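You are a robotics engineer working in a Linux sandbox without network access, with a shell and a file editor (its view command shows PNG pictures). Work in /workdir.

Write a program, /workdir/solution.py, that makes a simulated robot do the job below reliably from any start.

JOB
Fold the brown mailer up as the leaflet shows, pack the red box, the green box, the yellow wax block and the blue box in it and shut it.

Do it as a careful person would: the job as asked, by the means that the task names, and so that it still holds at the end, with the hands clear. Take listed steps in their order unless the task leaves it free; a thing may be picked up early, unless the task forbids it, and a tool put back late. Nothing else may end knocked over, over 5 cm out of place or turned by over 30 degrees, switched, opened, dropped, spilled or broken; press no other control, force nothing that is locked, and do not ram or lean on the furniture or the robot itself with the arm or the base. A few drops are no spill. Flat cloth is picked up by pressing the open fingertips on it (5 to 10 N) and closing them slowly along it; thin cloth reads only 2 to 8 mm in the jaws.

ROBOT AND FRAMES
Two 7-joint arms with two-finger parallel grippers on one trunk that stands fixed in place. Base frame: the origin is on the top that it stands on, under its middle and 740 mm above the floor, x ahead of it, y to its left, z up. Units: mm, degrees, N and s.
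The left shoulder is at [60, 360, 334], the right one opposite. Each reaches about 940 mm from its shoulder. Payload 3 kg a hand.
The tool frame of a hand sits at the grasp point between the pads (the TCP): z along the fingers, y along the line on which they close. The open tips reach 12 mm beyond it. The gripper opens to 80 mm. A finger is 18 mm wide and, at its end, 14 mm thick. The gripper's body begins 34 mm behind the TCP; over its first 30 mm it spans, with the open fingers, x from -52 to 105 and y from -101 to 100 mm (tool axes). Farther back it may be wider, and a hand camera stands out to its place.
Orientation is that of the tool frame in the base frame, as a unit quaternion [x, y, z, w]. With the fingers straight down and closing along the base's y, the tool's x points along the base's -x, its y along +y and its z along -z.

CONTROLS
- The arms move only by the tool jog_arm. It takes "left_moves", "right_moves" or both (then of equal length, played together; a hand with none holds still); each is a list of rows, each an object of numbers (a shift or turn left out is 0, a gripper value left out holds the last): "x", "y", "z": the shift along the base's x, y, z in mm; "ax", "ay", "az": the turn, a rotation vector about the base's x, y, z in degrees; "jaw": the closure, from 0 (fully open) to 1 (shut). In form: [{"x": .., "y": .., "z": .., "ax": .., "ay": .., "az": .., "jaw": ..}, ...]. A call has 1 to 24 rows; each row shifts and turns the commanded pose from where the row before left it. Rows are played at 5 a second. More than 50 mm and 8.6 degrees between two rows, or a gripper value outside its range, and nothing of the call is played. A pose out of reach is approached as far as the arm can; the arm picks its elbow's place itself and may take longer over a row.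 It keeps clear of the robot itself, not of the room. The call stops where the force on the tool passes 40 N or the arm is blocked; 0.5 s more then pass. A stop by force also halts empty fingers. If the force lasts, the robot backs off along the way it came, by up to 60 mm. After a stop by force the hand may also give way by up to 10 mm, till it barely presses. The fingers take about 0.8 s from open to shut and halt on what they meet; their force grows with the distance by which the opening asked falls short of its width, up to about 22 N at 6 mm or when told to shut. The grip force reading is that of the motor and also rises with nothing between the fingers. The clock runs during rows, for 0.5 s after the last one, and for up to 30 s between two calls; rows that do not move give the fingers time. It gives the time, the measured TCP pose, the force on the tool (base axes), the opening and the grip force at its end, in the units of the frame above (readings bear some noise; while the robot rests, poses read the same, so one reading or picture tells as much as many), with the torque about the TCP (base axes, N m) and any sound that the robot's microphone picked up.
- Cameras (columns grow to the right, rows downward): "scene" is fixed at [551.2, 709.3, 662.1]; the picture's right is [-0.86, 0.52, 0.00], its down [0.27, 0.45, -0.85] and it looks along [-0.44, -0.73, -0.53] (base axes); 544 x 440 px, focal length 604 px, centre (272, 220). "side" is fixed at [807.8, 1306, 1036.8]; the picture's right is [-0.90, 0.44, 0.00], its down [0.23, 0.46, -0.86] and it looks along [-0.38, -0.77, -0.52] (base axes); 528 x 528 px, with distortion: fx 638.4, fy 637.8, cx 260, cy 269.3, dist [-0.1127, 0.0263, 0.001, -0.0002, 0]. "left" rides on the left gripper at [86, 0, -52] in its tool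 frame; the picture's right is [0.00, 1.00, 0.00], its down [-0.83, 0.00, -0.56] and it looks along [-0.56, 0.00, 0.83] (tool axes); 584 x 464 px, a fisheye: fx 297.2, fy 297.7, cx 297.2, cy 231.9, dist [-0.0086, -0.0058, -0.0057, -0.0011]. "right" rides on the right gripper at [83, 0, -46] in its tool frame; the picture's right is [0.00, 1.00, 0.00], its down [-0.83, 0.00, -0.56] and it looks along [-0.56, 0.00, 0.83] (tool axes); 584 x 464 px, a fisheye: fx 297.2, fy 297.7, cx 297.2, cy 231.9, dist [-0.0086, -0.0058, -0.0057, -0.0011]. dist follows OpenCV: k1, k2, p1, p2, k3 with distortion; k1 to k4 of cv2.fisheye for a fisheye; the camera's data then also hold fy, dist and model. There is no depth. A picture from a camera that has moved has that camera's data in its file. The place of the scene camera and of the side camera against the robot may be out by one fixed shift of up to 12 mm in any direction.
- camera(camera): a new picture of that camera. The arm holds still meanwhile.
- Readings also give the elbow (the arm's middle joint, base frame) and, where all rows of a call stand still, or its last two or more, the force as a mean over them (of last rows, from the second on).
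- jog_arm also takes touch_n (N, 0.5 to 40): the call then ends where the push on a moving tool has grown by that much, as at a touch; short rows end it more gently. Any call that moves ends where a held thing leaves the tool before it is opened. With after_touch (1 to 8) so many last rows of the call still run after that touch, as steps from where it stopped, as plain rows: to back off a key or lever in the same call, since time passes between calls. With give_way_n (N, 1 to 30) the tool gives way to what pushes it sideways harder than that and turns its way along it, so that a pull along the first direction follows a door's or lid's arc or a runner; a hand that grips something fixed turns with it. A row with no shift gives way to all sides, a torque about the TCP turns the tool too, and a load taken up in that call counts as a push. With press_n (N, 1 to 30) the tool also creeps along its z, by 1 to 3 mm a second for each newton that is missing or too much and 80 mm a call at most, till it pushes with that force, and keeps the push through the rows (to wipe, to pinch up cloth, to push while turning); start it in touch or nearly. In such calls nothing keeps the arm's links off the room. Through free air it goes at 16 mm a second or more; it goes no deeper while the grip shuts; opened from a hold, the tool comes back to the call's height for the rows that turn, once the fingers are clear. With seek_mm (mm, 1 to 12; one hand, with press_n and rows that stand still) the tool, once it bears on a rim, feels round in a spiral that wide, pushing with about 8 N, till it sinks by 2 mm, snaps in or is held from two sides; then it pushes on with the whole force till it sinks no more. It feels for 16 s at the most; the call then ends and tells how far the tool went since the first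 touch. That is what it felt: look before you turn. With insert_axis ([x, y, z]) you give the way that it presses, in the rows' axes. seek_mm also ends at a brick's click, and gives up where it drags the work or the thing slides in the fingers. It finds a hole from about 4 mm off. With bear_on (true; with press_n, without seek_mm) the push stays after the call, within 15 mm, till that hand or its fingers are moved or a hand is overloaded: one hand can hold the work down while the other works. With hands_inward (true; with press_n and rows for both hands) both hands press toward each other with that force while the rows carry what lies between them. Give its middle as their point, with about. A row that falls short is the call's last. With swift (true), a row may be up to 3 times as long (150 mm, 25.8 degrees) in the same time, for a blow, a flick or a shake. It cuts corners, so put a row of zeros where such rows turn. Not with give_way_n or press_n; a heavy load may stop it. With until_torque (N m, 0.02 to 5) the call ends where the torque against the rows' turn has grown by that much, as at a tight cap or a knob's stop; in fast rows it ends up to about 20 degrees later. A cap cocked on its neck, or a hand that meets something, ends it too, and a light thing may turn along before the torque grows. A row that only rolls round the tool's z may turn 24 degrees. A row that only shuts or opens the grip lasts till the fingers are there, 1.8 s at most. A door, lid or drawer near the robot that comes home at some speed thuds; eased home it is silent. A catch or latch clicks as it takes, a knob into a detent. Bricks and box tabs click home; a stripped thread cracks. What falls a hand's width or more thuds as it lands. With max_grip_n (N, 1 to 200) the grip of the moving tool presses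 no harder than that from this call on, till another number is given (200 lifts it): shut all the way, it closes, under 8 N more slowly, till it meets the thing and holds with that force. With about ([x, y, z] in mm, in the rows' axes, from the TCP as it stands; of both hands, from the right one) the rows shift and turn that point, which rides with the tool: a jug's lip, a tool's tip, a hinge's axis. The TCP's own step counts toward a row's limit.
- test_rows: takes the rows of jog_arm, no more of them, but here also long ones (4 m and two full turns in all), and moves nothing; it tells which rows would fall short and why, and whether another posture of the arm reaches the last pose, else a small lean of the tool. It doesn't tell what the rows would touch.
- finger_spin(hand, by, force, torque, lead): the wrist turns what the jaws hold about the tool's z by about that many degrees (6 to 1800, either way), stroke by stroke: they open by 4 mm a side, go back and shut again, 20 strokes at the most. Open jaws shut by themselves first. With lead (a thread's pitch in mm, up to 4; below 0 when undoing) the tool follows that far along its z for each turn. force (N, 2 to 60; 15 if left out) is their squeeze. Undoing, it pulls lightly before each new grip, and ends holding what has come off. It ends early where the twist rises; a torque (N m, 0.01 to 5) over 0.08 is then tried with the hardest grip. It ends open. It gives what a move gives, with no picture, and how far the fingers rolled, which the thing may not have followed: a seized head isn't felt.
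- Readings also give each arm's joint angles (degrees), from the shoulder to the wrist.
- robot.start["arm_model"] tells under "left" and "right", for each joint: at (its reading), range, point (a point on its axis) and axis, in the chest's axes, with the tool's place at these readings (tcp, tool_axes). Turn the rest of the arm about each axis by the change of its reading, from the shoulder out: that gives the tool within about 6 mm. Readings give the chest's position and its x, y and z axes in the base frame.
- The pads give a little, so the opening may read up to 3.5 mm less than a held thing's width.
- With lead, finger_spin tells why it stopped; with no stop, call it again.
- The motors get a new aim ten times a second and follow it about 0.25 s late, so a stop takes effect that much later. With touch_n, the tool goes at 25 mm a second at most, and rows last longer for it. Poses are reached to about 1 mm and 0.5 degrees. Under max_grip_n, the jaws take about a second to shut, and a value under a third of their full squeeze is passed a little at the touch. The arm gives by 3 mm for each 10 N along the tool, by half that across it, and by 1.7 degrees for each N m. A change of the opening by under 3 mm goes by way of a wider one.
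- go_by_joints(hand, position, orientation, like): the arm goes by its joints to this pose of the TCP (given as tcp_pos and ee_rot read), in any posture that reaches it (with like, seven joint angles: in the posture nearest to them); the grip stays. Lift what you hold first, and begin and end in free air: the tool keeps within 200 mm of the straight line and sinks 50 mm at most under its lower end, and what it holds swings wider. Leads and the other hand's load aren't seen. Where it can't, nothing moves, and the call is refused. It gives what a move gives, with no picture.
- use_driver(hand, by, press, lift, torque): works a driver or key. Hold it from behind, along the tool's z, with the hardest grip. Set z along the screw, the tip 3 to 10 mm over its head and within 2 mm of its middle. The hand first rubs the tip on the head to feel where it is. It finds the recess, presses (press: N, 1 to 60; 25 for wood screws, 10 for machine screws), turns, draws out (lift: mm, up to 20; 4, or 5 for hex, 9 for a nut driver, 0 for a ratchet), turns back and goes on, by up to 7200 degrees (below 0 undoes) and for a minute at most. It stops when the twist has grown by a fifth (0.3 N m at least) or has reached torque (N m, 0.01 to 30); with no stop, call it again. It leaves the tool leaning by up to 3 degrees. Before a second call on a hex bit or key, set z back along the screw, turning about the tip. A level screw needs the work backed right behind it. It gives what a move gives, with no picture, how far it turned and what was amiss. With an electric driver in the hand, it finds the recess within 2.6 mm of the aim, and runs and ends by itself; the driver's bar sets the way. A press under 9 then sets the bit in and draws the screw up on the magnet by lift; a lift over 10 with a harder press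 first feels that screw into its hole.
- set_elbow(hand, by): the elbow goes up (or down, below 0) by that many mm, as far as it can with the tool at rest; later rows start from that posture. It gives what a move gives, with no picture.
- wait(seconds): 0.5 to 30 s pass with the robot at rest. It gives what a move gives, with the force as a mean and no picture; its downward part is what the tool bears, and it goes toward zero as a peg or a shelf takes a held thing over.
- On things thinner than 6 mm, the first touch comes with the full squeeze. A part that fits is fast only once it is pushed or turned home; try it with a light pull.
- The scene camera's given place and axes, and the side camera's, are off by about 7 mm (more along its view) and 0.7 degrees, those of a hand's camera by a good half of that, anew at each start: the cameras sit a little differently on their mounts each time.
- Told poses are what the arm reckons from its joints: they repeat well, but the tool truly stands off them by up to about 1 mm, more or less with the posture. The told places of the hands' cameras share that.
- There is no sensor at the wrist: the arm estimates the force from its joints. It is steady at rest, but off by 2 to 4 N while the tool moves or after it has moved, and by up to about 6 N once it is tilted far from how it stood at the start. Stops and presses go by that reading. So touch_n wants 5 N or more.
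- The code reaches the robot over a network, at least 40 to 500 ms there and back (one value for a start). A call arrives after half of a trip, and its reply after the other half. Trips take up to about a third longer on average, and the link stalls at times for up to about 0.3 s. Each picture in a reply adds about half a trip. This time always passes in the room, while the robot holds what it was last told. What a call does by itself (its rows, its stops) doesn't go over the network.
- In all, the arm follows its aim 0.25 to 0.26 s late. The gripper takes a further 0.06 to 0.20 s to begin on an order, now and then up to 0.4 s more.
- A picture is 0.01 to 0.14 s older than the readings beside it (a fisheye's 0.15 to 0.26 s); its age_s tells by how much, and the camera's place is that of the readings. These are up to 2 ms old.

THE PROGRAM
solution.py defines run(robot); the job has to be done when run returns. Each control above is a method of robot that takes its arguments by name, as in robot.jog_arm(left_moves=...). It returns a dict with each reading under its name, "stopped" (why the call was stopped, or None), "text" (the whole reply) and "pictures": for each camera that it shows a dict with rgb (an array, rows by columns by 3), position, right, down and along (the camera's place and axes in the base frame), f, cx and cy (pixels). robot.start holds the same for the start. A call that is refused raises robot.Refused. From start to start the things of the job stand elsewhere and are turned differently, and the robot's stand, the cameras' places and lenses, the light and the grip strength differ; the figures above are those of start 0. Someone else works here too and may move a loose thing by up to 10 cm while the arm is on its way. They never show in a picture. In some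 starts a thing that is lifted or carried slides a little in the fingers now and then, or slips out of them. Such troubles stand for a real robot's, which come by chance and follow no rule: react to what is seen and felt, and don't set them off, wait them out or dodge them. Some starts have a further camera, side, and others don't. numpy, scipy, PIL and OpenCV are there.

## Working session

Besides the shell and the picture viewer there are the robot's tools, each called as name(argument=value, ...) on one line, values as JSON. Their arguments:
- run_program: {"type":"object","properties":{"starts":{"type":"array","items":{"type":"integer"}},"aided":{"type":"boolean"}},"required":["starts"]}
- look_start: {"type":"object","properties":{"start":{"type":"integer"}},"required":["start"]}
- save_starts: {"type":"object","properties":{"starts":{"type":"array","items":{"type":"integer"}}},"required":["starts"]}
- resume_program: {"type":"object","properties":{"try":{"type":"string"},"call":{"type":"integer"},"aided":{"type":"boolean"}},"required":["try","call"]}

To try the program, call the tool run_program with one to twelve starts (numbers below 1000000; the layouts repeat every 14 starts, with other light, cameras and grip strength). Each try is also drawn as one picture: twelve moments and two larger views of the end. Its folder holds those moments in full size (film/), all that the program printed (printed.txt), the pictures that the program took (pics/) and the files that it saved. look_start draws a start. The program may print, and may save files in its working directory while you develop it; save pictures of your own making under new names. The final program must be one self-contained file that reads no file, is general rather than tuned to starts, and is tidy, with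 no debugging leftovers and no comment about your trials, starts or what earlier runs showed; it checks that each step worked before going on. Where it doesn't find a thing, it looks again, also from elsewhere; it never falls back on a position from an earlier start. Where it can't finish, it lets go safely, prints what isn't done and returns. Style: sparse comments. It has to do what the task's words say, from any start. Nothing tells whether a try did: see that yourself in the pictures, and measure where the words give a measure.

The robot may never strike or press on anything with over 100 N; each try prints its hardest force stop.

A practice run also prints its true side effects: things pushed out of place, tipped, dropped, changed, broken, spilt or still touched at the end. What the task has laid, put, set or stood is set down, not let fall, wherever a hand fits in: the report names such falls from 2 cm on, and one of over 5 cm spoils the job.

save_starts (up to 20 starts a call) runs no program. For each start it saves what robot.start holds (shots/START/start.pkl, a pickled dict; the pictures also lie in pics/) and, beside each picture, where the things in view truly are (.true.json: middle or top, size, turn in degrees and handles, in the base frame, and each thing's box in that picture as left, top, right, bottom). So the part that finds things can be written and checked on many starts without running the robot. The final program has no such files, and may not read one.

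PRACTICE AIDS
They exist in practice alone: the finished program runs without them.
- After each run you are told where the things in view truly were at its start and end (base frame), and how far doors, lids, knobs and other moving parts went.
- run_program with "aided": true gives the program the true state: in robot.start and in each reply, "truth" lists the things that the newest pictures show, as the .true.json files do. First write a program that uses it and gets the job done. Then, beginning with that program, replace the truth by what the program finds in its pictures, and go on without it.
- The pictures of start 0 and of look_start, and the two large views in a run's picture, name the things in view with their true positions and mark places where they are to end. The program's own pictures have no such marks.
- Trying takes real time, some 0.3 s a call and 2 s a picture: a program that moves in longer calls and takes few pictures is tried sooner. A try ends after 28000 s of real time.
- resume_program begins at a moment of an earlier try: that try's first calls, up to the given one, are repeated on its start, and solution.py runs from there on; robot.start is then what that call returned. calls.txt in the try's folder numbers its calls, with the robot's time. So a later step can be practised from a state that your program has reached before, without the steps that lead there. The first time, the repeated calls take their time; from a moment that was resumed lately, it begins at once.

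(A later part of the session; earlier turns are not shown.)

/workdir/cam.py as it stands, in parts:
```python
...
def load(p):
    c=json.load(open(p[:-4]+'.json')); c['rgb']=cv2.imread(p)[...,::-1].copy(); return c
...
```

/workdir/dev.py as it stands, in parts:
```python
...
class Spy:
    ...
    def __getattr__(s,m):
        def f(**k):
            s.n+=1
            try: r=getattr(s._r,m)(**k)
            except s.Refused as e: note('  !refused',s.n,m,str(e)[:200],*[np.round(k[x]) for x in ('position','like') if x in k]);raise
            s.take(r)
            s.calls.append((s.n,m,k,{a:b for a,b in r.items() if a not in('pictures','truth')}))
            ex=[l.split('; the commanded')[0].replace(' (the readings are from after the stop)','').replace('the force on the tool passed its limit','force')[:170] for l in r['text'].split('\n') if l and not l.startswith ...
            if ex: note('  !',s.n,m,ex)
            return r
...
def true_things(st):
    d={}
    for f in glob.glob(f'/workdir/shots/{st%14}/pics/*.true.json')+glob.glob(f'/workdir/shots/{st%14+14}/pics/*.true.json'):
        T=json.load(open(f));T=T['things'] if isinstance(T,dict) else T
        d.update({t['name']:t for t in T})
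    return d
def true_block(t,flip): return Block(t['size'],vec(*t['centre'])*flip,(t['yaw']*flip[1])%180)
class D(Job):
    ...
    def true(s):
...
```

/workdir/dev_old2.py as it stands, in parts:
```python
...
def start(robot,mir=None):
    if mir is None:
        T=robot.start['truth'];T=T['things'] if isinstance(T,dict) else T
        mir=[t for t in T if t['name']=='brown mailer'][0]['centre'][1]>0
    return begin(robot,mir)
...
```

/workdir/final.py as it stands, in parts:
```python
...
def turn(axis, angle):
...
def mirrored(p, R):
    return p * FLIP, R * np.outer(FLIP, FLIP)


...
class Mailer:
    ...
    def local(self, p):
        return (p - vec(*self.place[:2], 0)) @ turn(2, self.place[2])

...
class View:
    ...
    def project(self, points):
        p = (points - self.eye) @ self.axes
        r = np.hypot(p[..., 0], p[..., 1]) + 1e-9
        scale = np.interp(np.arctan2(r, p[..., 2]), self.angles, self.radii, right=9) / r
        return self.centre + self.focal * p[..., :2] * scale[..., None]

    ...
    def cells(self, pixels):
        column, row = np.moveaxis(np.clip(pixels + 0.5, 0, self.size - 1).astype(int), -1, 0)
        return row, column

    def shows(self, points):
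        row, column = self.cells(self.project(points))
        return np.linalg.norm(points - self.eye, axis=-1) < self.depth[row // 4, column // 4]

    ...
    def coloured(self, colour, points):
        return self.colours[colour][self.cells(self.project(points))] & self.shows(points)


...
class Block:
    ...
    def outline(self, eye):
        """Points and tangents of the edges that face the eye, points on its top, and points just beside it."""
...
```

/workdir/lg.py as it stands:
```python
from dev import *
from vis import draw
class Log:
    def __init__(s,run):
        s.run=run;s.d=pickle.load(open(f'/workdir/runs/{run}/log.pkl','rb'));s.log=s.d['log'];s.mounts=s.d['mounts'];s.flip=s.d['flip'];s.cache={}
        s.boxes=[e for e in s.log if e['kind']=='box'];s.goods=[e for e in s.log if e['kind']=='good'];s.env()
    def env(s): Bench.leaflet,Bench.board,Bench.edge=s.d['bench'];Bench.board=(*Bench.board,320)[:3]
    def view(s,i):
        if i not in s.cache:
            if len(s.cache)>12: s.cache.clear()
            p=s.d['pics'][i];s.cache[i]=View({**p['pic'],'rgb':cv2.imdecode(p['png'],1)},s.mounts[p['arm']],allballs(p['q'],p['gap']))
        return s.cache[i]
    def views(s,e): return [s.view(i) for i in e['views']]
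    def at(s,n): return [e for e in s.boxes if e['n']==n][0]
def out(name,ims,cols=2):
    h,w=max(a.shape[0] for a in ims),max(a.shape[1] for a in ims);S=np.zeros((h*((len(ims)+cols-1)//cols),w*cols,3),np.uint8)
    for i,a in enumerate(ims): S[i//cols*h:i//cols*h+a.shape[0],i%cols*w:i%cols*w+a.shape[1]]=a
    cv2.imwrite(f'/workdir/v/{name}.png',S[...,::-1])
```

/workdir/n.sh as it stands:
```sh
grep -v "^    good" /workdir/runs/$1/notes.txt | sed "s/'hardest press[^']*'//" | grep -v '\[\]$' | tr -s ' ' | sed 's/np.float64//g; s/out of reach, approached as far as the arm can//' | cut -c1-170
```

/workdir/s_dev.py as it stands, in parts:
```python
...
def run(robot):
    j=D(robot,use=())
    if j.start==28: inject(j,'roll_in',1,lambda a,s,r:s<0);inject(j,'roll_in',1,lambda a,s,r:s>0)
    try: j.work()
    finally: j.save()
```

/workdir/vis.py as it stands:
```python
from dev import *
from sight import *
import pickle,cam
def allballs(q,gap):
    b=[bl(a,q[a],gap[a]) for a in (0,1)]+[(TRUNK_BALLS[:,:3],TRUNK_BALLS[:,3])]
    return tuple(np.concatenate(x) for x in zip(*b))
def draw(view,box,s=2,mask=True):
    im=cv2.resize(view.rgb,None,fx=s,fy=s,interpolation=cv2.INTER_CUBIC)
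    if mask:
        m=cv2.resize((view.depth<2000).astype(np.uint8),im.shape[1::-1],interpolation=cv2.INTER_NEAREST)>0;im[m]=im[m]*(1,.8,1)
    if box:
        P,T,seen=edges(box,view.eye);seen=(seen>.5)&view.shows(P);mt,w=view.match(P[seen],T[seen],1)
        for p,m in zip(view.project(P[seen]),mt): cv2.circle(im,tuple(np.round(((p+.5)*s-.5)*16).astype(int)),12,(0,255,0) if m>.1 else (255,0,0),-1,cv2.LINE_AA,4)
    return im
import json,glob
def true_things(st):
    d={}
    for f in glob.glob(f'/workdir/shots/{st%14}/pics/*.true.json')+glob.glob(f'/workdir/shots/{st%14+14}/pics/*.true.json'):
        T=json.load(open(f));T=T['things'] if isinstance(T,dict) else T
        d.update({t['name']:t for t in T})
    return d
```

View /workdir/v/s.png

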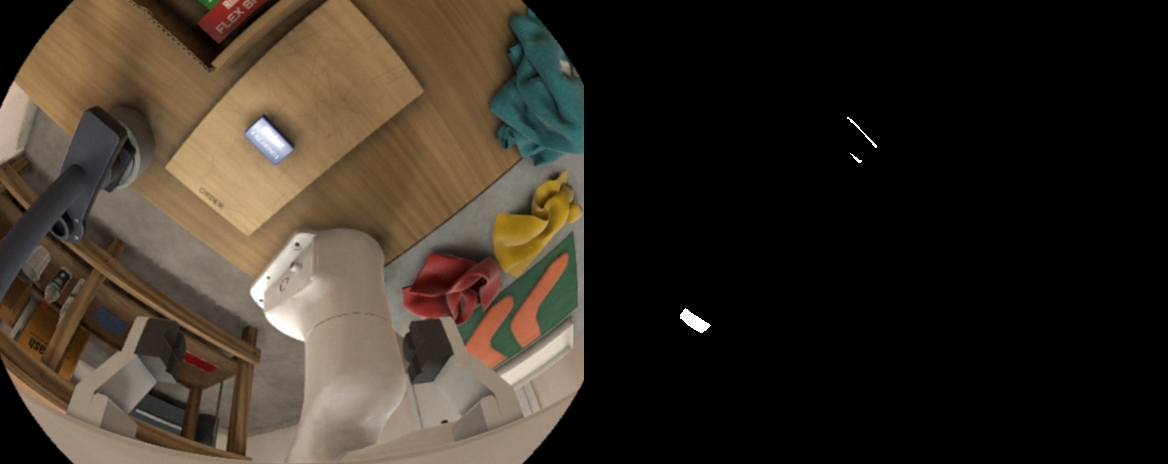

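```bash
cd /workdir && cat eg.py; cat > t.py <<'E'
from lg import *
R={n:[] for n in GOODS}
for f in sorted(glob.glob('runs/07[0-9]*/log.pkl')+glob.glob('runs/066*/log.pkl')+glob.glob('runs/062*/log.pkl')):
    try: L=Log(f.split('/')[1])
    except Exception as e: continue
    for e in L.goods:
        if not e['true']: continue
        v=L.view(e['view']);t=true_block(e['true'],L.flip);_,_,top,beside=t.outline(v.eye)
        if v.shows(top).mean()<.9: continue
        r,g,b=np.moveaxis(np.log(cv2.GaussianBlur(v.rgb.astype(np.float32),(0,0),1)+6),-1,0)
        bench=np.mgrid[-60:300:8,-420:280:8,0:1].reshape(3,-1).T;wood=v.cells(v.project(bench[v.shows(bench)]))
        ch=[c-np.median(c[wood]) for c in (r-g,g-b)];c=v.cells(v.project(top));c2=v.cells(v.project(beside))
        R[e['name']].append((round(v.coloured(e['name'].split()[0],top).mean(),2),L.run[:3]+L.run[9:],e['n'],[np.round(np.percentile(x[c],(20,50,80)),2).tolist() for x in map(np.float64,ch)],[round(float(np.median(x[c2])),2) for x in ch],[round(float(np.median(x[wood])),2) for x in (r-g,g-b)]))
for n in R:
    print(n,len(R[n]));S=sorted(R[n])
    for x in S[:5]+[S[len(S)//2]]: print('  ',*x)
E
python3 t.py
```

```text
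from lg import *
import sys
for run in sys.argv[1:]:
    L=Log(run)
    for e in L.goods:
        if e['n']<60: continue
        v=L.view(e['view']);t=true_block(e['true'],L.flip);t0=time.time()
        m,b=sight.find_good(v,e['name'])
        print(run[1:3]+'/'+run[9:],e['n'],e['name'][:5],t.middle.round(),'tilt',e['true']['tilt'],round(m,2),*([b.middle-t.middle,round(wrap(b.yaw-t.yaw,180),1),'SIDE'*int(b.size[1]<b.size[2])] if b else []),f'{time.time()-t0:.0f}s')
red box 64
   0.31 07526 38 [[0.08, 0.18, 0.27], [-0.27, -0.25, -0.2]] [-0.02, -0.04] [0.22, 0.35]
   0.33 07426 38 [[0.08, 0.18, 0.32], [-0.27, -0.25, -0.18]] [-0.02, -0.03] [0.22, 0.35]
   0.36 07640 38 [[0.08, 0.19, 0.31], [-0.28, -0.24, -0.22]] [-0.01, -0.03] [0.21, 0.29]
   0.5 07012 40 [[0.13, 0.22, 0.37], [-0.27, -0.24, -0.18]] [-0.0, -0.03] [0.2, 0.34]
   0.53 0704 39 [[0.16, 0.22, 0.54], [-0.25, -0.23, -0.14]] [-0.01, -0.02] [0.26, 0.36]
   0.81 07640 38 [[0.22, 0.4, 0.53], [-0.25, -0.23, -0.2]] [-0.02, -0.03] [0.2, 0.28]
green box 64
   0.25 07629 38 [[-0.3, -0.28, -0.26], [-0.23, -0.18, -0.07]] [-0.01, -0.0] [0.22, 0.33]
   0.42 07515 38 [[-0.32, -0.29, -0.26], [-0.24, -0.19, -0.13]] [-0.01, -0.01] [0.23, 0.35]
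   0.58 0621 39 [[-0.34, -0.3, -0.26], [-0.21, -0.15, -0.1]] [-0.02, -0.01] [0.18, 0.31]
   0.61 07518 38 [[-0.42, -0.35, -0.26], [-0.13, -0.05, 0.01]] [-0.02, -0.02] [0.19, 0.35]
   0.67 07418 38 [[-0.42, -0.34, -0.28], [-0.11, -0.06, 0.0]] [-0.02, -0.02] [0.19, 0.35]
   0.89 06612 40 [[-0.44, -0.39, -0.35], [-0.11, -0.06, 0.02]] [-0.01, -0.01] [0.24, 0.36]
yellow wax block 66
   0.0 0621 39 [[-0.1, -0.08, -0.05], [-0.12, -0.08, -0.03]] [-0.03, -0.03] [0.22, 0.32]
   0.0 06212 54 [[-0.09, -0.04, -0.02], [-0.0, 0.07, 0.11]] [-0.02, -0.02] [0.2, 0.34]
   0.0 06612 40 [[-0.08, -0.04, -0.02], [-0.03, 0.08, 0.12]] [-0.03, -0.02] [0.2, 0.34]
   0.0 0664 39 [[-0.09, -0.04, -0.02], [0.02, 0.05, 0.16]] [-0.04, -0.02] [0.26, 0.36]
   0.0 0664 39 [[-0.07, -0.03, -0.02], [0.06, 0.12, 0.15]] [-0.04, -0.02] [0.26, 0.35]
   0.61 07629 607 [[-0.07, 0.05, 0.07], [-0.0, 0.55, 0.89]] [-0.03, -0.03] [0.22, 0.36]
blue box 64
   0.0 0621 39 [[-0.26, -0.23, -0.21], [-0.47, -0.4, -0.36]] [-0.04, -0.06] [0.22, 0.32]
   0.0 06612 40 [[-0.25, -0.24, -0.17], [-0.46, -0.42, -0.37]] [-0.03, -0.06] [0.2, 0.34]
   0.0 07426 38 [[-0.25, -0.24, -0.19], [-0.43, -0.39, -0.37]] [-0.05, -0.06] [0.22, 0.35]
   0.0 07526 38 [[-0.25, -0.24, -0.19], [-0.43, -0.39, -0.37]] [-0.05, -0.06] [0.22, 0.35]
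   0.0 07640 38 [[-0.26, -0.24, -0.2], [-0.43, -0.37, -0.34]] [-0.05, -0.09] [0.21, 0.29]
   0.67 07417 514 [[-0.51, -0.28, -0.23], [-0.82, -0.59, -0.41]] [-0.02, -0.03] [0.27, 0.37]
```

```bash
cd /workdir && ./n.sh 076_start32 | sed -n '/== raising the back/,$p' | cut -c1-150 | head -40; ./n.sh 076_start40 | sed -n '/== raising the back/,/== raising the front/p' | grep -v "^ [NF] \|approach\|^ saw.* 0\.[7-9]" | cut -c1-150;  ./n.sh 076_start29 | sed -n '/== raising the back/,/== raising the front/p' | grep -v "^ [NF] \|approach\|^ saw.* 0\.[7-9]" | cut -c1-150
```

```text
== raising the back wall 38
 ! 39 go_by_joints ['head pan, tilt: [3.9, 71.8]']
 ! 40 wait ['head pan, tilt: [3.9, 71.8]']
#43 t90 approach/drag/bring [ 50. -169. -96.] 
 ! 44 jog_arm ['head pan, tilt: [3.9, 71.8]']
 ! 45 jog_arm ['head pan, tilt: [3.9, 71.8]']
 ! 46 jog_arm ['head pan, tilt: [3.9, 71.8]']
 ! 47 jog_arm ['head pan, tilt: [3.9, 71.8]']
 ! 48 jog_arm ['head pan, tilt: [3.9, 71.8]']
 ! 49 wait ['head pan, tilt: [3.9, 71.8]']
#52 t103 drag/bring/start_lid/back_wall [ 80. -112. -95.] 
 ! 53 go_by_joints ['head pan, tilt: [3.9, 71.8]']
 ! 54 wait ['head pan, tilt: [3.9, 71.8]']
#57 t107 approach/drag/bring [ 80. -112. -95.] 
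 ! 58 jog_arm ['head pan, tilt: [3.9, 71.8]']
 ! 59 jog_arm ['head pan, tilt: [3.9, 71.8]']
 ! 60 jog_arm ['head pan, tilt: [3.9, 71.8]']
 ! 61 jog_arm ['head pan, tilt: [3.9, 71.8]']
 ! 62 wait ['head pan, tilt: [3.9, 71.8]']
#65 t115 drag/bring/start_lid/back_wall [ 74. -112. -95.] 
 ! 66 go_by_joints ['head pan, tilt: [3.9, 71.8]']
 ! 67 wait ['head pan, tilt: [3.9, 71.8]']
#70 t122 approach/hold/start_lid [ 74. -112. -95.] 
 ! 71 jog_arm ['head pan, tilt: [3.9, 71.8]']
 ! 72 jog_arm ['head pan, tilt: [3.9, 71.8]']
 ! 73 jog_arm ['head pan, tilt: [3.9, 71.8]']
 ! 74 go_by_joints ['head pan, tilt: [3.9, 71.8]']
 ! 75 go_by_joints ['head pan, tilt: [3.9, 71.8]']
 ! 76 jog_arm ['head pan, tilt: [3.9, 71.8]']
 ! 77 jog_arm ['head pan, tilt: [3.9, 71.8]']
 ! 78 jog_arm ['head pan, tilt: [3.9, 71.8]']
 ! 79 jog_arm ['head pan, tilt: [3.9, 71.8]']
 ! 80 jog_arm ['head pan, tilt: [3.9, 71.8]']
 ! 81 jog_arm ['head pan, tilt: [3.9, 71.8]']
 ! 82 jog_arm ['head pan, tilt: [3.9, 71.8]']
 ! 83 jog_arm ['head pan, tilt: [3.9, 71.8]']
 ! 84 jog_arm ['head pan, tilt: [3.9, 71.8]']
 ! 85 jog_arm ['head pan, tilt: [3.9, 71.8]']
 ! 86 jog_arm ['head pan, tilt: [3.9, 71.8]']
 ! 87 wait ['head pan, tilt: [3.9, 71.8]']
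== raising the back wall 38
#52 t102 drag/bring/start_lid/back_wall [ 75. -148. -87.] 
#74 t155 held [ 73. -150. -87.] back=46 lid=22 tuck=4
#79 t158 start_lid/back_wall [ 73. -150. -87.] back=16 lid=6 tuck=1
#95 t183 drag/bring/raise_lid/back_wall [ 123. -151. -87.] back=18
#109 t219 held [ 122. -152. -87.] back=74 lid=20
#115 t224 raise_lid/back_wall [ 122. -152. -87.] back=34 lid=9
#132 t251 drag/bring/back_wall [ 189. -156. -87.] 
#146 t280 held [ 189. -157. -87.] tilt1 back=88 lid=17
 ! 149 jog_arm ['stopped in row 7 (left hand): force at 40 N']
#153 t314 held [ 176. -158. -87.] back=123 lid=-27
#161 t331 held [ 176. -158. -87.] back=72 lid=25
#170 t343 back_wall [ 176. -158. -87.] back=68 lid=3
WITHDRAW the back panel is bent by 70 degrees
#191 t369 find_mailer [ 176. -158. -87.] 
#206 t414 held [ 176. -159. -87.] back=87 lid=20
#211 t445 held [ 176. -159. -87.] back=135 lid=-38
#219 t462 held [ 176. -159. -87.] back=85 lid=13 tuck=-0
#229 t474 back_wall [ 176. -159. -87.] back=77 lid=2
 saw [-1.6 -0.1 0. ] tuck=6 0.69
== raising the front wall 229
== raising the back wall 38
#51 t104 drag/bring/start_lid/back_wall [ 119. -172. -98.] 
 ! 70 jog_arm ['stopped in row 5 (right hand): force at 40 N']
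#76 t162 held [ 116. -174. -98.] 
#81 t164 start_lid/back_wall [ 116. -174. -98.] 
#93 t203 held [ 114. -174. -98.] back=46 lid=22 tuck=4
#98 t206 start_lid/back_wall [ 114. -174. -98.] back=16 lid=6 tuck=1
#114 t232 drag/bring/raise_lid/back_wall [ 141. -169. -99.] back=18
#127 t246 drag/bring/raise_lid/back_wall [ 145. -167. -99.] 
#141 t282 held [ 145. -168. -99.] back=74 lid=20
#147 t287 raise_lid/back_wall [ 145. -168. -99.] back=34 lid=9
#163 t312 drag/bring/back_wall [ 201. -175. -99.] 
#177 t342 held [ 201. -175. -99.] tilt1 back=89 lid=17
#182 t373 held [ 200. -176. -99.] back=135 lid=-32 be-=-2
#190 t390 held [ 200. -176. -99.] back=85 lid=12
#199 t402 back_wall [ 199. -176. -99.] back=77 lid=2
== raising the front wall 199
```

```bash
cd /workdir && sed -i "s/'hardest press'))/'hardest press','head pan'))/" dev.py; sed -i "s/sed \"s\/'hardest press\[^'\]\*'\/\/\"/sed \"s\/'hardest press[^']*'\/\/; s\/'head pan[^']*'\/\/\"/" n.sh; cat n.sh; ./n.sh 076_start32 | sed -n '/^#70/,$p' | cut -c1-150 | head -50; ls runs/076_start32/pics | head -8; python3 - <<'E'
import pickle,glob
for k in range(28):
    try: d=pickle.load(open(f'shots/{k}/start.pkl','rb'))
    except Exception as e: continue
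    print(k,''.join(c[:2] for c in d['pictures']),'head' in d['text'],d['pictures']['left'].get('model'),d['pictures']['left']['rgb'].shape[:2],end=' | ')
E
```

```text
grep -v "^    good" /workdir/runs/$1/notes.txt | sed "s/'hardest press[^']*'//; s/'head pan[^']*'//" | grep -v '\[\]$' | tr -s ' ' | sed 's/np.float64//g; s/out of reach, approached as far as the arm can//' | cut -c1-170
#70 t122 approach/hold/start_lid [ 74. -112. -95.] 
#88 t170 held [ 72. -113. -94.] back=46 lid=23 tuck=5
 N [ -0.4 178.2 216.5] err [-0.1 0.4 -0.4] F [1.2 0.9 1.5] q [ 41 -23 1 160 20 62 34] gap 47.9
 F [-4.5 35.1 15.5] err [-1.5 -1.1 0.1] F [-4.2 1.9 17. ] q [ 54 30 23 138 -29 17 97] gap 79.9
#93 t172 start_lid/back_wall [ 72. -113. -94.] back=16 lid=7 tuck=1
#101 t185 approach/drag/bring [ 72. -113. -94.] 
 ! 104 jog_arm [, 'stopped in row 15 (right hand): force at 40 N']
#110 t200 drag/bring/raise_lid/back_wall [ 123. -143. -94.] back=18
#115 t205 approach/hold/raise_lid [ 123. -143. -94.] 
#125 t237 held [ 123. -143. -94.] back=73 lid=21
 N [-25. 86.1 211.2] err [0.2 0. 0.1] F [-0.9 1.1 -0.1] q [ 29 -4 4 149 33 89 21] gap 39.9
 F [-7.2 -8.1 15. ] err [-0.1 -0.3 0. ] F [ 0.5 3.5 18.3] q [ 63 31 16 133 -32 19 104] gap 79.9
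#131 t242 raise_lid/back_wall [ 123. -143. -94.] back=33 lid=9
#138 t253 approach/drag/bring [ 123. -143. -94.] 
#147 t267 drag/bring/back_wall [ 194. -156. -95.] 
#153 t273 approach/hold/back_wall [ 194. -156. -95.] 
#162 t297 held [ 194. -157. -94.] tilt1 back=87 lid=20
 N [-25.5 37.7 205.8] err [ 0.2 0.5 -0.5] F [-0.5 1.7 0.1] q [ 8 2 22 145 30 92 19] gap 39.9
 F [ -7.4 -49.7 16. ] err [-0.2 -0.8 0.2] F [-0.3 5. 18.1] q [ 80 30 -1 132 -22 17 96] gap 79.9
 ! 165 jog_arm [, 'stopped in row 9 (left hand): force at 42 N']
 ! 167 jog_arm ['the right wrist leant on something, up to 4 N', , 'stopped in row 6 (right hand): force at 40 N']
 ! 169 jog_arm [, 'stopped in row 10 (left hand): force at 57 N']
 ! 171 jog_arm [, 'stopped in row 5 (left hand): force at 47 N']
WITHDRAW the left arm stopped in row 5 (left hand): the force on the tool passed its limit at 47 N (the readings are from after the stop); the command
#194 t365 find_mailer [ 152. -160. -93.] back=46 lid=44 tuck=-0
#201 t389 approach/drag/bring [ 152. -160. -93.] 
#209 t400 drag/bring/back_wall [ 185. -161. -94.] back=44
#214 t404 approach/hold/back_wall [ 185. -161. -94.] 
#222 t425 held [ 185. -162. -94.] back=58 lid=58 tuck=2
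 N [-24.7 37.8 206.7] err [ 0.2 -0.3 0.4] F [ 1.2 2.3 -1.1] q [ 30 0 0 147 30 92 18] gap 39.6
 F [ -7.1 -50.1 16. ] err [ 0. -0.5 0. ] F [ 0.6 3.6 17.8] q [ 83 31 -2 132 -19 17 95] gap 79.9
 ! 225 jog_arm [, 'stopped in row 12 (right hand): force at 40 N']
 ! 227 jog_arm ['the right wrist leant on something, up to 5 N', , 'stopped in row 5 (right hand): force at 40 N']
 ! 229 jog_arm ['the right wrist leant on something, up to 7 N', , 'stopped in row 5 (right hand): force at 40 N']
 ! 231 jog_arm ['the right wrist leant on something, up to 4 N', , 'stopped in row 5 (right hand): force at 40 N']
WITHDRAW the left arm stopped in row 5 (right hand): the force on the tool passed its limit at 40 N (the readings are from after the stop); the comman
#254 t493 find_mailer [ 111. -160. -93.] back=36 lid=50 tuck=-2
WITHDRAW the right arm finds no free way
#275 t525 find_mailer [ 111. -160. -93.] 
WITHDRAW None
000_left.json
000_left.png
000_right.json
000_right.png
000_scene.json
000_scene.png
000_side.json
000_side.png
0 scrilesi False fisheye (464, 584) | 1 scrilesi False fisheye (464, 584) | 2 scrilesi False fisheye (464, 584) | 3 scrilesi False fisheye (464, 584) | 4 scrilesi False fisheye (464, 584) | 5 scrilesi False fisheye (464, 584) | 6 scrilesi False fisheye (464, 584) | 7 scrilesi False fisheye (464, 584) | 8 scrilesi False fisheye (464, 584) | 9 scrilesi False fisheye (464, 584) | 10 scrilesi False fisheye (464, 584) | 11 scrilesi False fisheye (464, 584) | 12 scrilesi False fisheye (464, 584) | 13 scrilesi False fisheye (464, 584) | 14 scrilesi False fisheye (464, 584) | 15 scrilesi False fisheye (464, 584) | 16 scrilesi False fisheye (464, 584) | 17 scrilesi False fisheye (464, 584) | 18 scrilesi False fisheye (464, 584) | 19 scrilesi False fisheye (464, 584) | 20 scrilesi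 False fisheye (464, 584) | 21 scrilesi False fisheye (464, 584) | 22 scrilesi False fisheye (464, 584) | 23 scrilesi False fisheye (464, 584) | 24 scrilesi False fisheye (464, 584) | 25 scrilesi False fisheye (464, 584) | 26 scrilesi False fisheye (464, 584) | 27 scrilesi False fisheye (464, 584) | 
```

View /workdir/runs/076_start32/film.png

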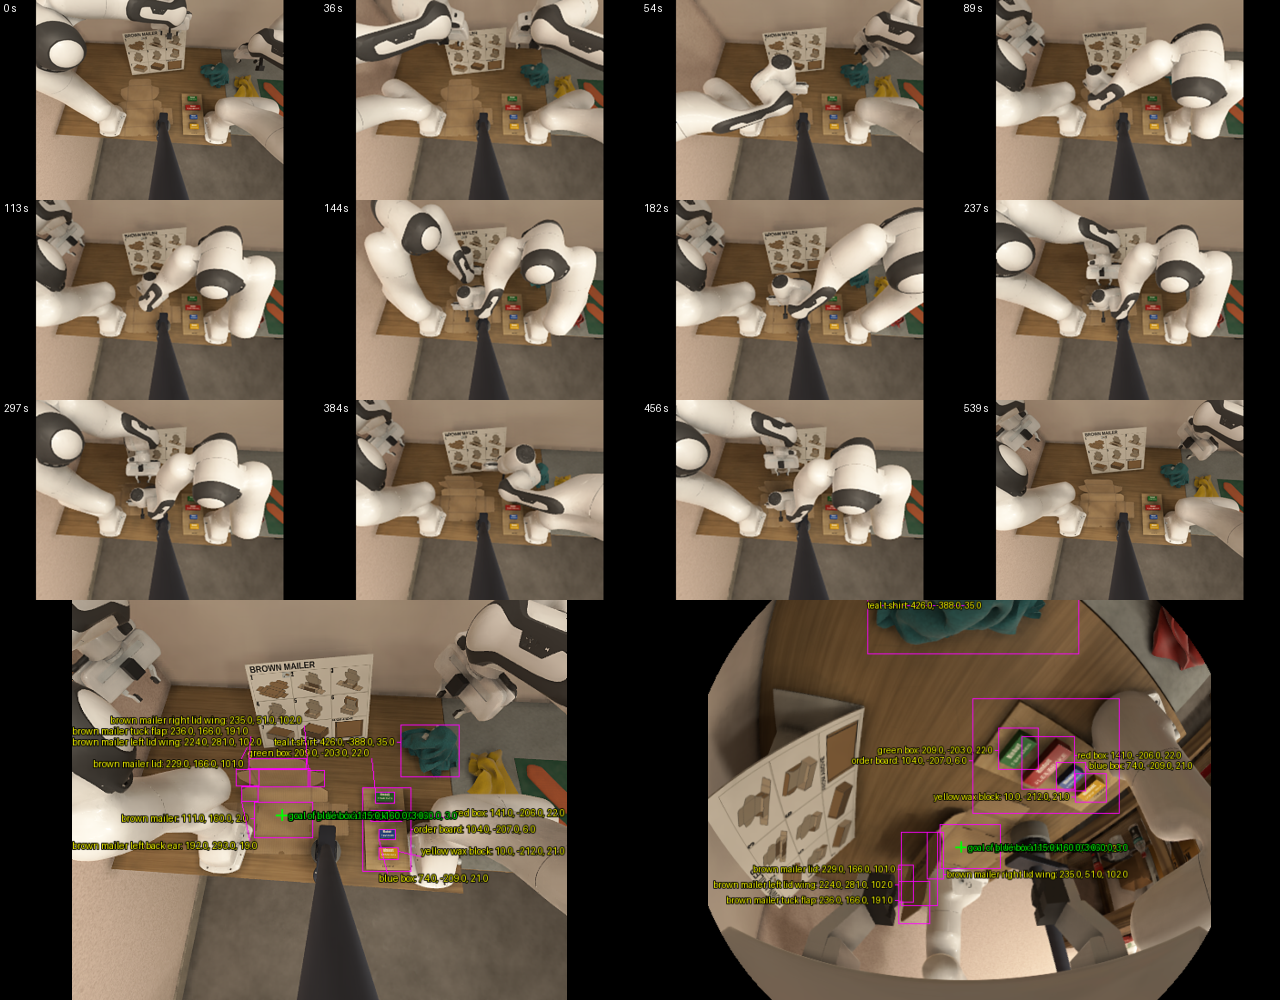

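```bash
cd /workdir && cat > t.py <<'E'
from lg import *
for run,ns,pl in (('076_start32',range(162,172),(194,-157,-94)),('076_start40',range(146,153),(189,-157,-87)),('076_start32',range(222,228),(185,-162,-94))):
    L=Log(run);b=Mailer(*pl)
    for n,m,k,r in L.d['calls']:
        if n in ns and m=='jog_arm' and 'left_moves' in k:
            p,R=mirrored(vec(*r['left_tcp_pos']),Rot.from_quat(r['left_ee_rot']).as_matrix());t=b.local(p+R@vec(-9,0,12))-BACK
            print(n,'r',round(np.hypot(*t[1:])),'ang',round(np.degrees(np.arctan2(t[2],t[1]))),'FN',(r['left_ft_force']*FLIP)@turn(2,pl[2]),'FF',(r['right_ft_force']*FLIP)@turn(2,pl[2]),b.local(r['right_tcp_pos']*FLIP),(r['stopped'] or '')[:32])
E
python3 t.py
```

```text
163 r 218 ang 83 FN [-0.8 -1.   0.9] FF [-4.  -0.8 18.2] [ -8.1 -48.6  16. ] 
164 r 106 ang 78 FN [-1.7  0.1  3.3] FF [-3.6 -0.7 18.2] [ -8.  -48.6  15.8] 
165 r 68 ang 63 FN [-1.1  1.7  4.3] FF [-0.3 -0.8  0.6] [ -7.8 -49.6  16.1] stopped in row 9 (left hand): th
167 r 59 ang 69 FN [-0.9  0.3  0.9] FF [-0.3  0.2  0.6] [ -6.9 -50.5  16.2] stopped in row 6 (right hand): t
169 r 62 ang 104 FN [-1.7 -2.3  0.1] FF [-0.9 -1.3  9.1] [ -6.5 -50.8  16.2] stopped in row 10 (left hand): t
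171 r 58 ang 99 FN [-1.7  0.7  1. ] FF [-0.4 -1.3  1.7] [ -6.7 -51.1  15.9] stopped in row 5 (left hand): th
147 r 218 ang 83 FN [-1.7 -0.7 -1.1] FF [-3.7  1.3 17.1] [ -9.5 -50.1  15.3] 
148 r 106 ang 78 FN [-1.6 -0.8  1.5] FF [-3.8  0.7 17.1] [ -9.3 -50.   15.3] 
149 r 70 ang 70 FN [-2.6 -0.9  1. ] FF [-0.4  0.   1.5] [ -9.1 -50.   15.7] stopped in row 7 (left hand): th
151 r 54 ang 133 FN [-1.   5.1  8.5] FF [-6.5  1.6 17.3] [ -8.9 -50.   15.4] 
223 r 218 ang 83 FN [-0.1 -1.2  0.6] FF [-4.1  0.5 18.2] [ -8.  -49.4  16. ] 
224 r 106 ang 78 FN [-2.1 -1.2  1.9] FF [-3.7  0.1 18.2] [ -7.8 -49.4  16. ] 
225 r 59 ang 85 FN [-2.2 -0.1  2.5] FF [-0.4 -0.1  0.8] [ -6.4 -53.3  16.5] stopped in row 12 (right hand): 
227 r 54 ang 94 FN [-1.2  0.3  1.5] FF [-1.1 -0.6  1.9] [ -5.8 -53.9  16.2] stopped in row 5 (right hand): t
```

save_starts(starts=[100,101,102,103,104,105,106,107,108,109,110,111,112,113,114,115,116,117,118,119])

```text
shots/100: start.pkl, pics/000_scene.true.json, pics/000_right.true.json, pics/000_left.true.json, pics/000_side.true.json
shots/101: start.pkl, pics/000_scene.true.json, pics/000_right.true.json, pics/000_left.true.json, pics/000_side.true.json
shots/102: start.pkl, pics/000_scene.true.json, pics/000_right.true.json, pics/000_left.true.json, pics/000_side.true.json
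shots/103: start.pkl, pics/000_scene.true.json, pics/000_right.true.json, pics/000_left.true.json, pics/000_side.true.json
shots/104: start.pkl, pics/000_scene.true.json, pics/000_right.true.json, pics/000_left.true.json, pics/000_side.true.json
shots/105: start.pkl, pics/000_scene.true.json, pics/000_right.true.json, pics/000_left.true.json, pics/000_side.true.json
shots/106: start.pkl, pics/000_scene.true.json, pics/000_right.true.json, pics/000_left.true.json, pics/000_side.true.json
shots/107: start.pkl, pics/000_scene.true.json, pics/000_right.true.json, pics/000_left.true.json, pics/000_side.true.json
shots/108: start.pkl, pics/000_scene.true.json, pics/000_right.true.json, pics/000_left.true.json, pics/000_side.true.json
shots/109: start.pkl, pics/000_scene.true.json, pics/000_right.true.json, pics/000_left.true.json, pics/000_side.true.json
shots/110: start.pkl, pics/000_scene.true.json, pics/000_right.true.json, pics/000_left.true.json, pics/000_side.true.json
shots/111: start.pkl, pics/000_scene.true.json, pics/000_right.true.json, pics/000_left.true.json, pics/000_side.true.json
shots/112: start.pkl, pics/000_scene.true.json, pics/000_right.true.json, pics/000_left.true.json, pics/000_side.true.json
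shots/113: start.pkl, pics/000_scene.true.json, pics/000_right.true.json, pics/000_left.true.json, pics/000_side.true.json
shots/114: start.pkl, pics/000_scene.true.json, pics/000_right.true.json, pics/000_left.true.json, pics/000_side.true.json
shots/115: start.pkl, pics/000_scene.true.json, pics/000_right.true.json, pics/000_left.true.json, pics/000_side.true.json
shots/116: start.pkl, pics/000_scene.true.json, pics/000_right.true.json, pics/000_left.true.json
shots/117: start.pkl, pics/000_scene.true.json, pics/000_right.true.json, pics/000_left.true.json, pics/000_side.true.json
shots/118: start.pkl, pics/000_scene.true.json, pics/000_right.true.json, pics/000_left.true.json, pics/000_side.true.json
shots/119: start.pkl, pics/000_scene.true.json, pics/000_right.true.json, pics/000_left.true.json, pics/000_side.true.json
```

```bash
cd /workdir; cat > t.py <<'E'
from dev import *
for k in range(100,120):
    d=pickle.load(open(f'shots/{k}/start.pkl','rb'));o=[]
    for a in ('left','right'):
        P=d['pictures'][a];R=Rot.from_quat(d[a+'_ee_rot']).as_matrix();o+=[((np.array(P['position'])-d[a+'_tcp_pos'])@R).round().astype(int),np.round(d[a+'_tcp_pos']).astype(int)]
    T={}
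    for f in glob.glob(f'shots/{k}/pics/*.true.json'):
        t=json.load(open(f));t=t['things'] if isinstance(t,dict) else t;T.update({x['name']:x for x in t})
    print(k,k%14,'head'*('head' in d['text']),P.get('model'),round(P['f']),*o,T['brown mailer']['centre'][:2]==true_things(k)['brown mailer']['centre'][:2],round(P['rgb'].mean()))
E
python3 t.py | tr -s ' '
```

```text
100 2 fisheye 297 [ 87 0 -52] [465 485 340] [ 85 0 -52] [552 -50 267] True 92
101 3 fisheye 297 [ 87 0 -52] [544 394 265] [ 86 0 -52] [570 -36 238] True 104
102 4 fisheye 297 [ 86 0 -52] [550 -12 335] [ 86 -1 -52] [ 377 -449 327] True 87
103 5 fisheye 297 [ 87 0 -52] [531 346 304] [ 86 0 -52] [ 508 -130 318] True 91
104 6 fisheye 297 [ 86 0 -53] [525 418 238] [ 87 0 -53] [560 -70 340] True 88
105 7 fisheye 297 [ 87 0 -52] [430 516 238] [ 86 1 -52] [532 -45 325] True 147
106 8 fisheye 297 [ 87 0 -52] [488 462 289] [ 86 -1 -52] [ 598 -140 308] True 85
107 9 fisheye 297 [ 86 -1 -52] [461 465 294] [ 87 1 -52] [564 -55 295] True 100
108 10 fisheye 297 [ 86 0 -52] [488 301 325] [ 87 0 -52] [521 -92 295] True 94
109 11 fisheye 297 [ 86 0 -52] [490 460 288] [ 87 0 -53] [599 19 266] True 102
110 12 fisheye 297 [ 86 0 -52] [595 137 314] [ 87 0 -52] [ 550 -430 247] True 93
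111 13 fisheye 297 [ 87 0 -52] [516 454 322] [ 86 0 -52] [653 -39 235] True 103
112 0 fisheye 297 [ 86 0 -52] [495 341 258] [ 87 0 -53] [ 601 -208 289] True 97
113 1 fisheye 297 [ 87 0 -52] [567 220 274] [ 86 0 -52] [ 581 -337 242] True 69
114 2 fisheye 297 [ 87 0 -52] [504 445 264] [ 86 0 -52] [600 15 277] True 83
115 3 fisheye 297 [ 86 1 -52] [494 357 321] [ 87 0 -52] [608 -99 239] True 109
116 4 fisheye 297 [ 87 0 -52] [ 524 -101 312] [ 86 -1 -53] [ 348 -484 257] False 113
117 5 fisheye 297 [ 87 1 -52] [550 361 284] [ 86 -1 -53] [ 638 -212 310] True 97
118 6 fisheye 297 [ 86 0 -52] [502 323 336] [ 87 0 -53] [570 -66 254] True 93
119 7 fisheye 297 [ 86 0 -52] [385 458 309] [ 87 0 -53] [485 12 278] True 92
```

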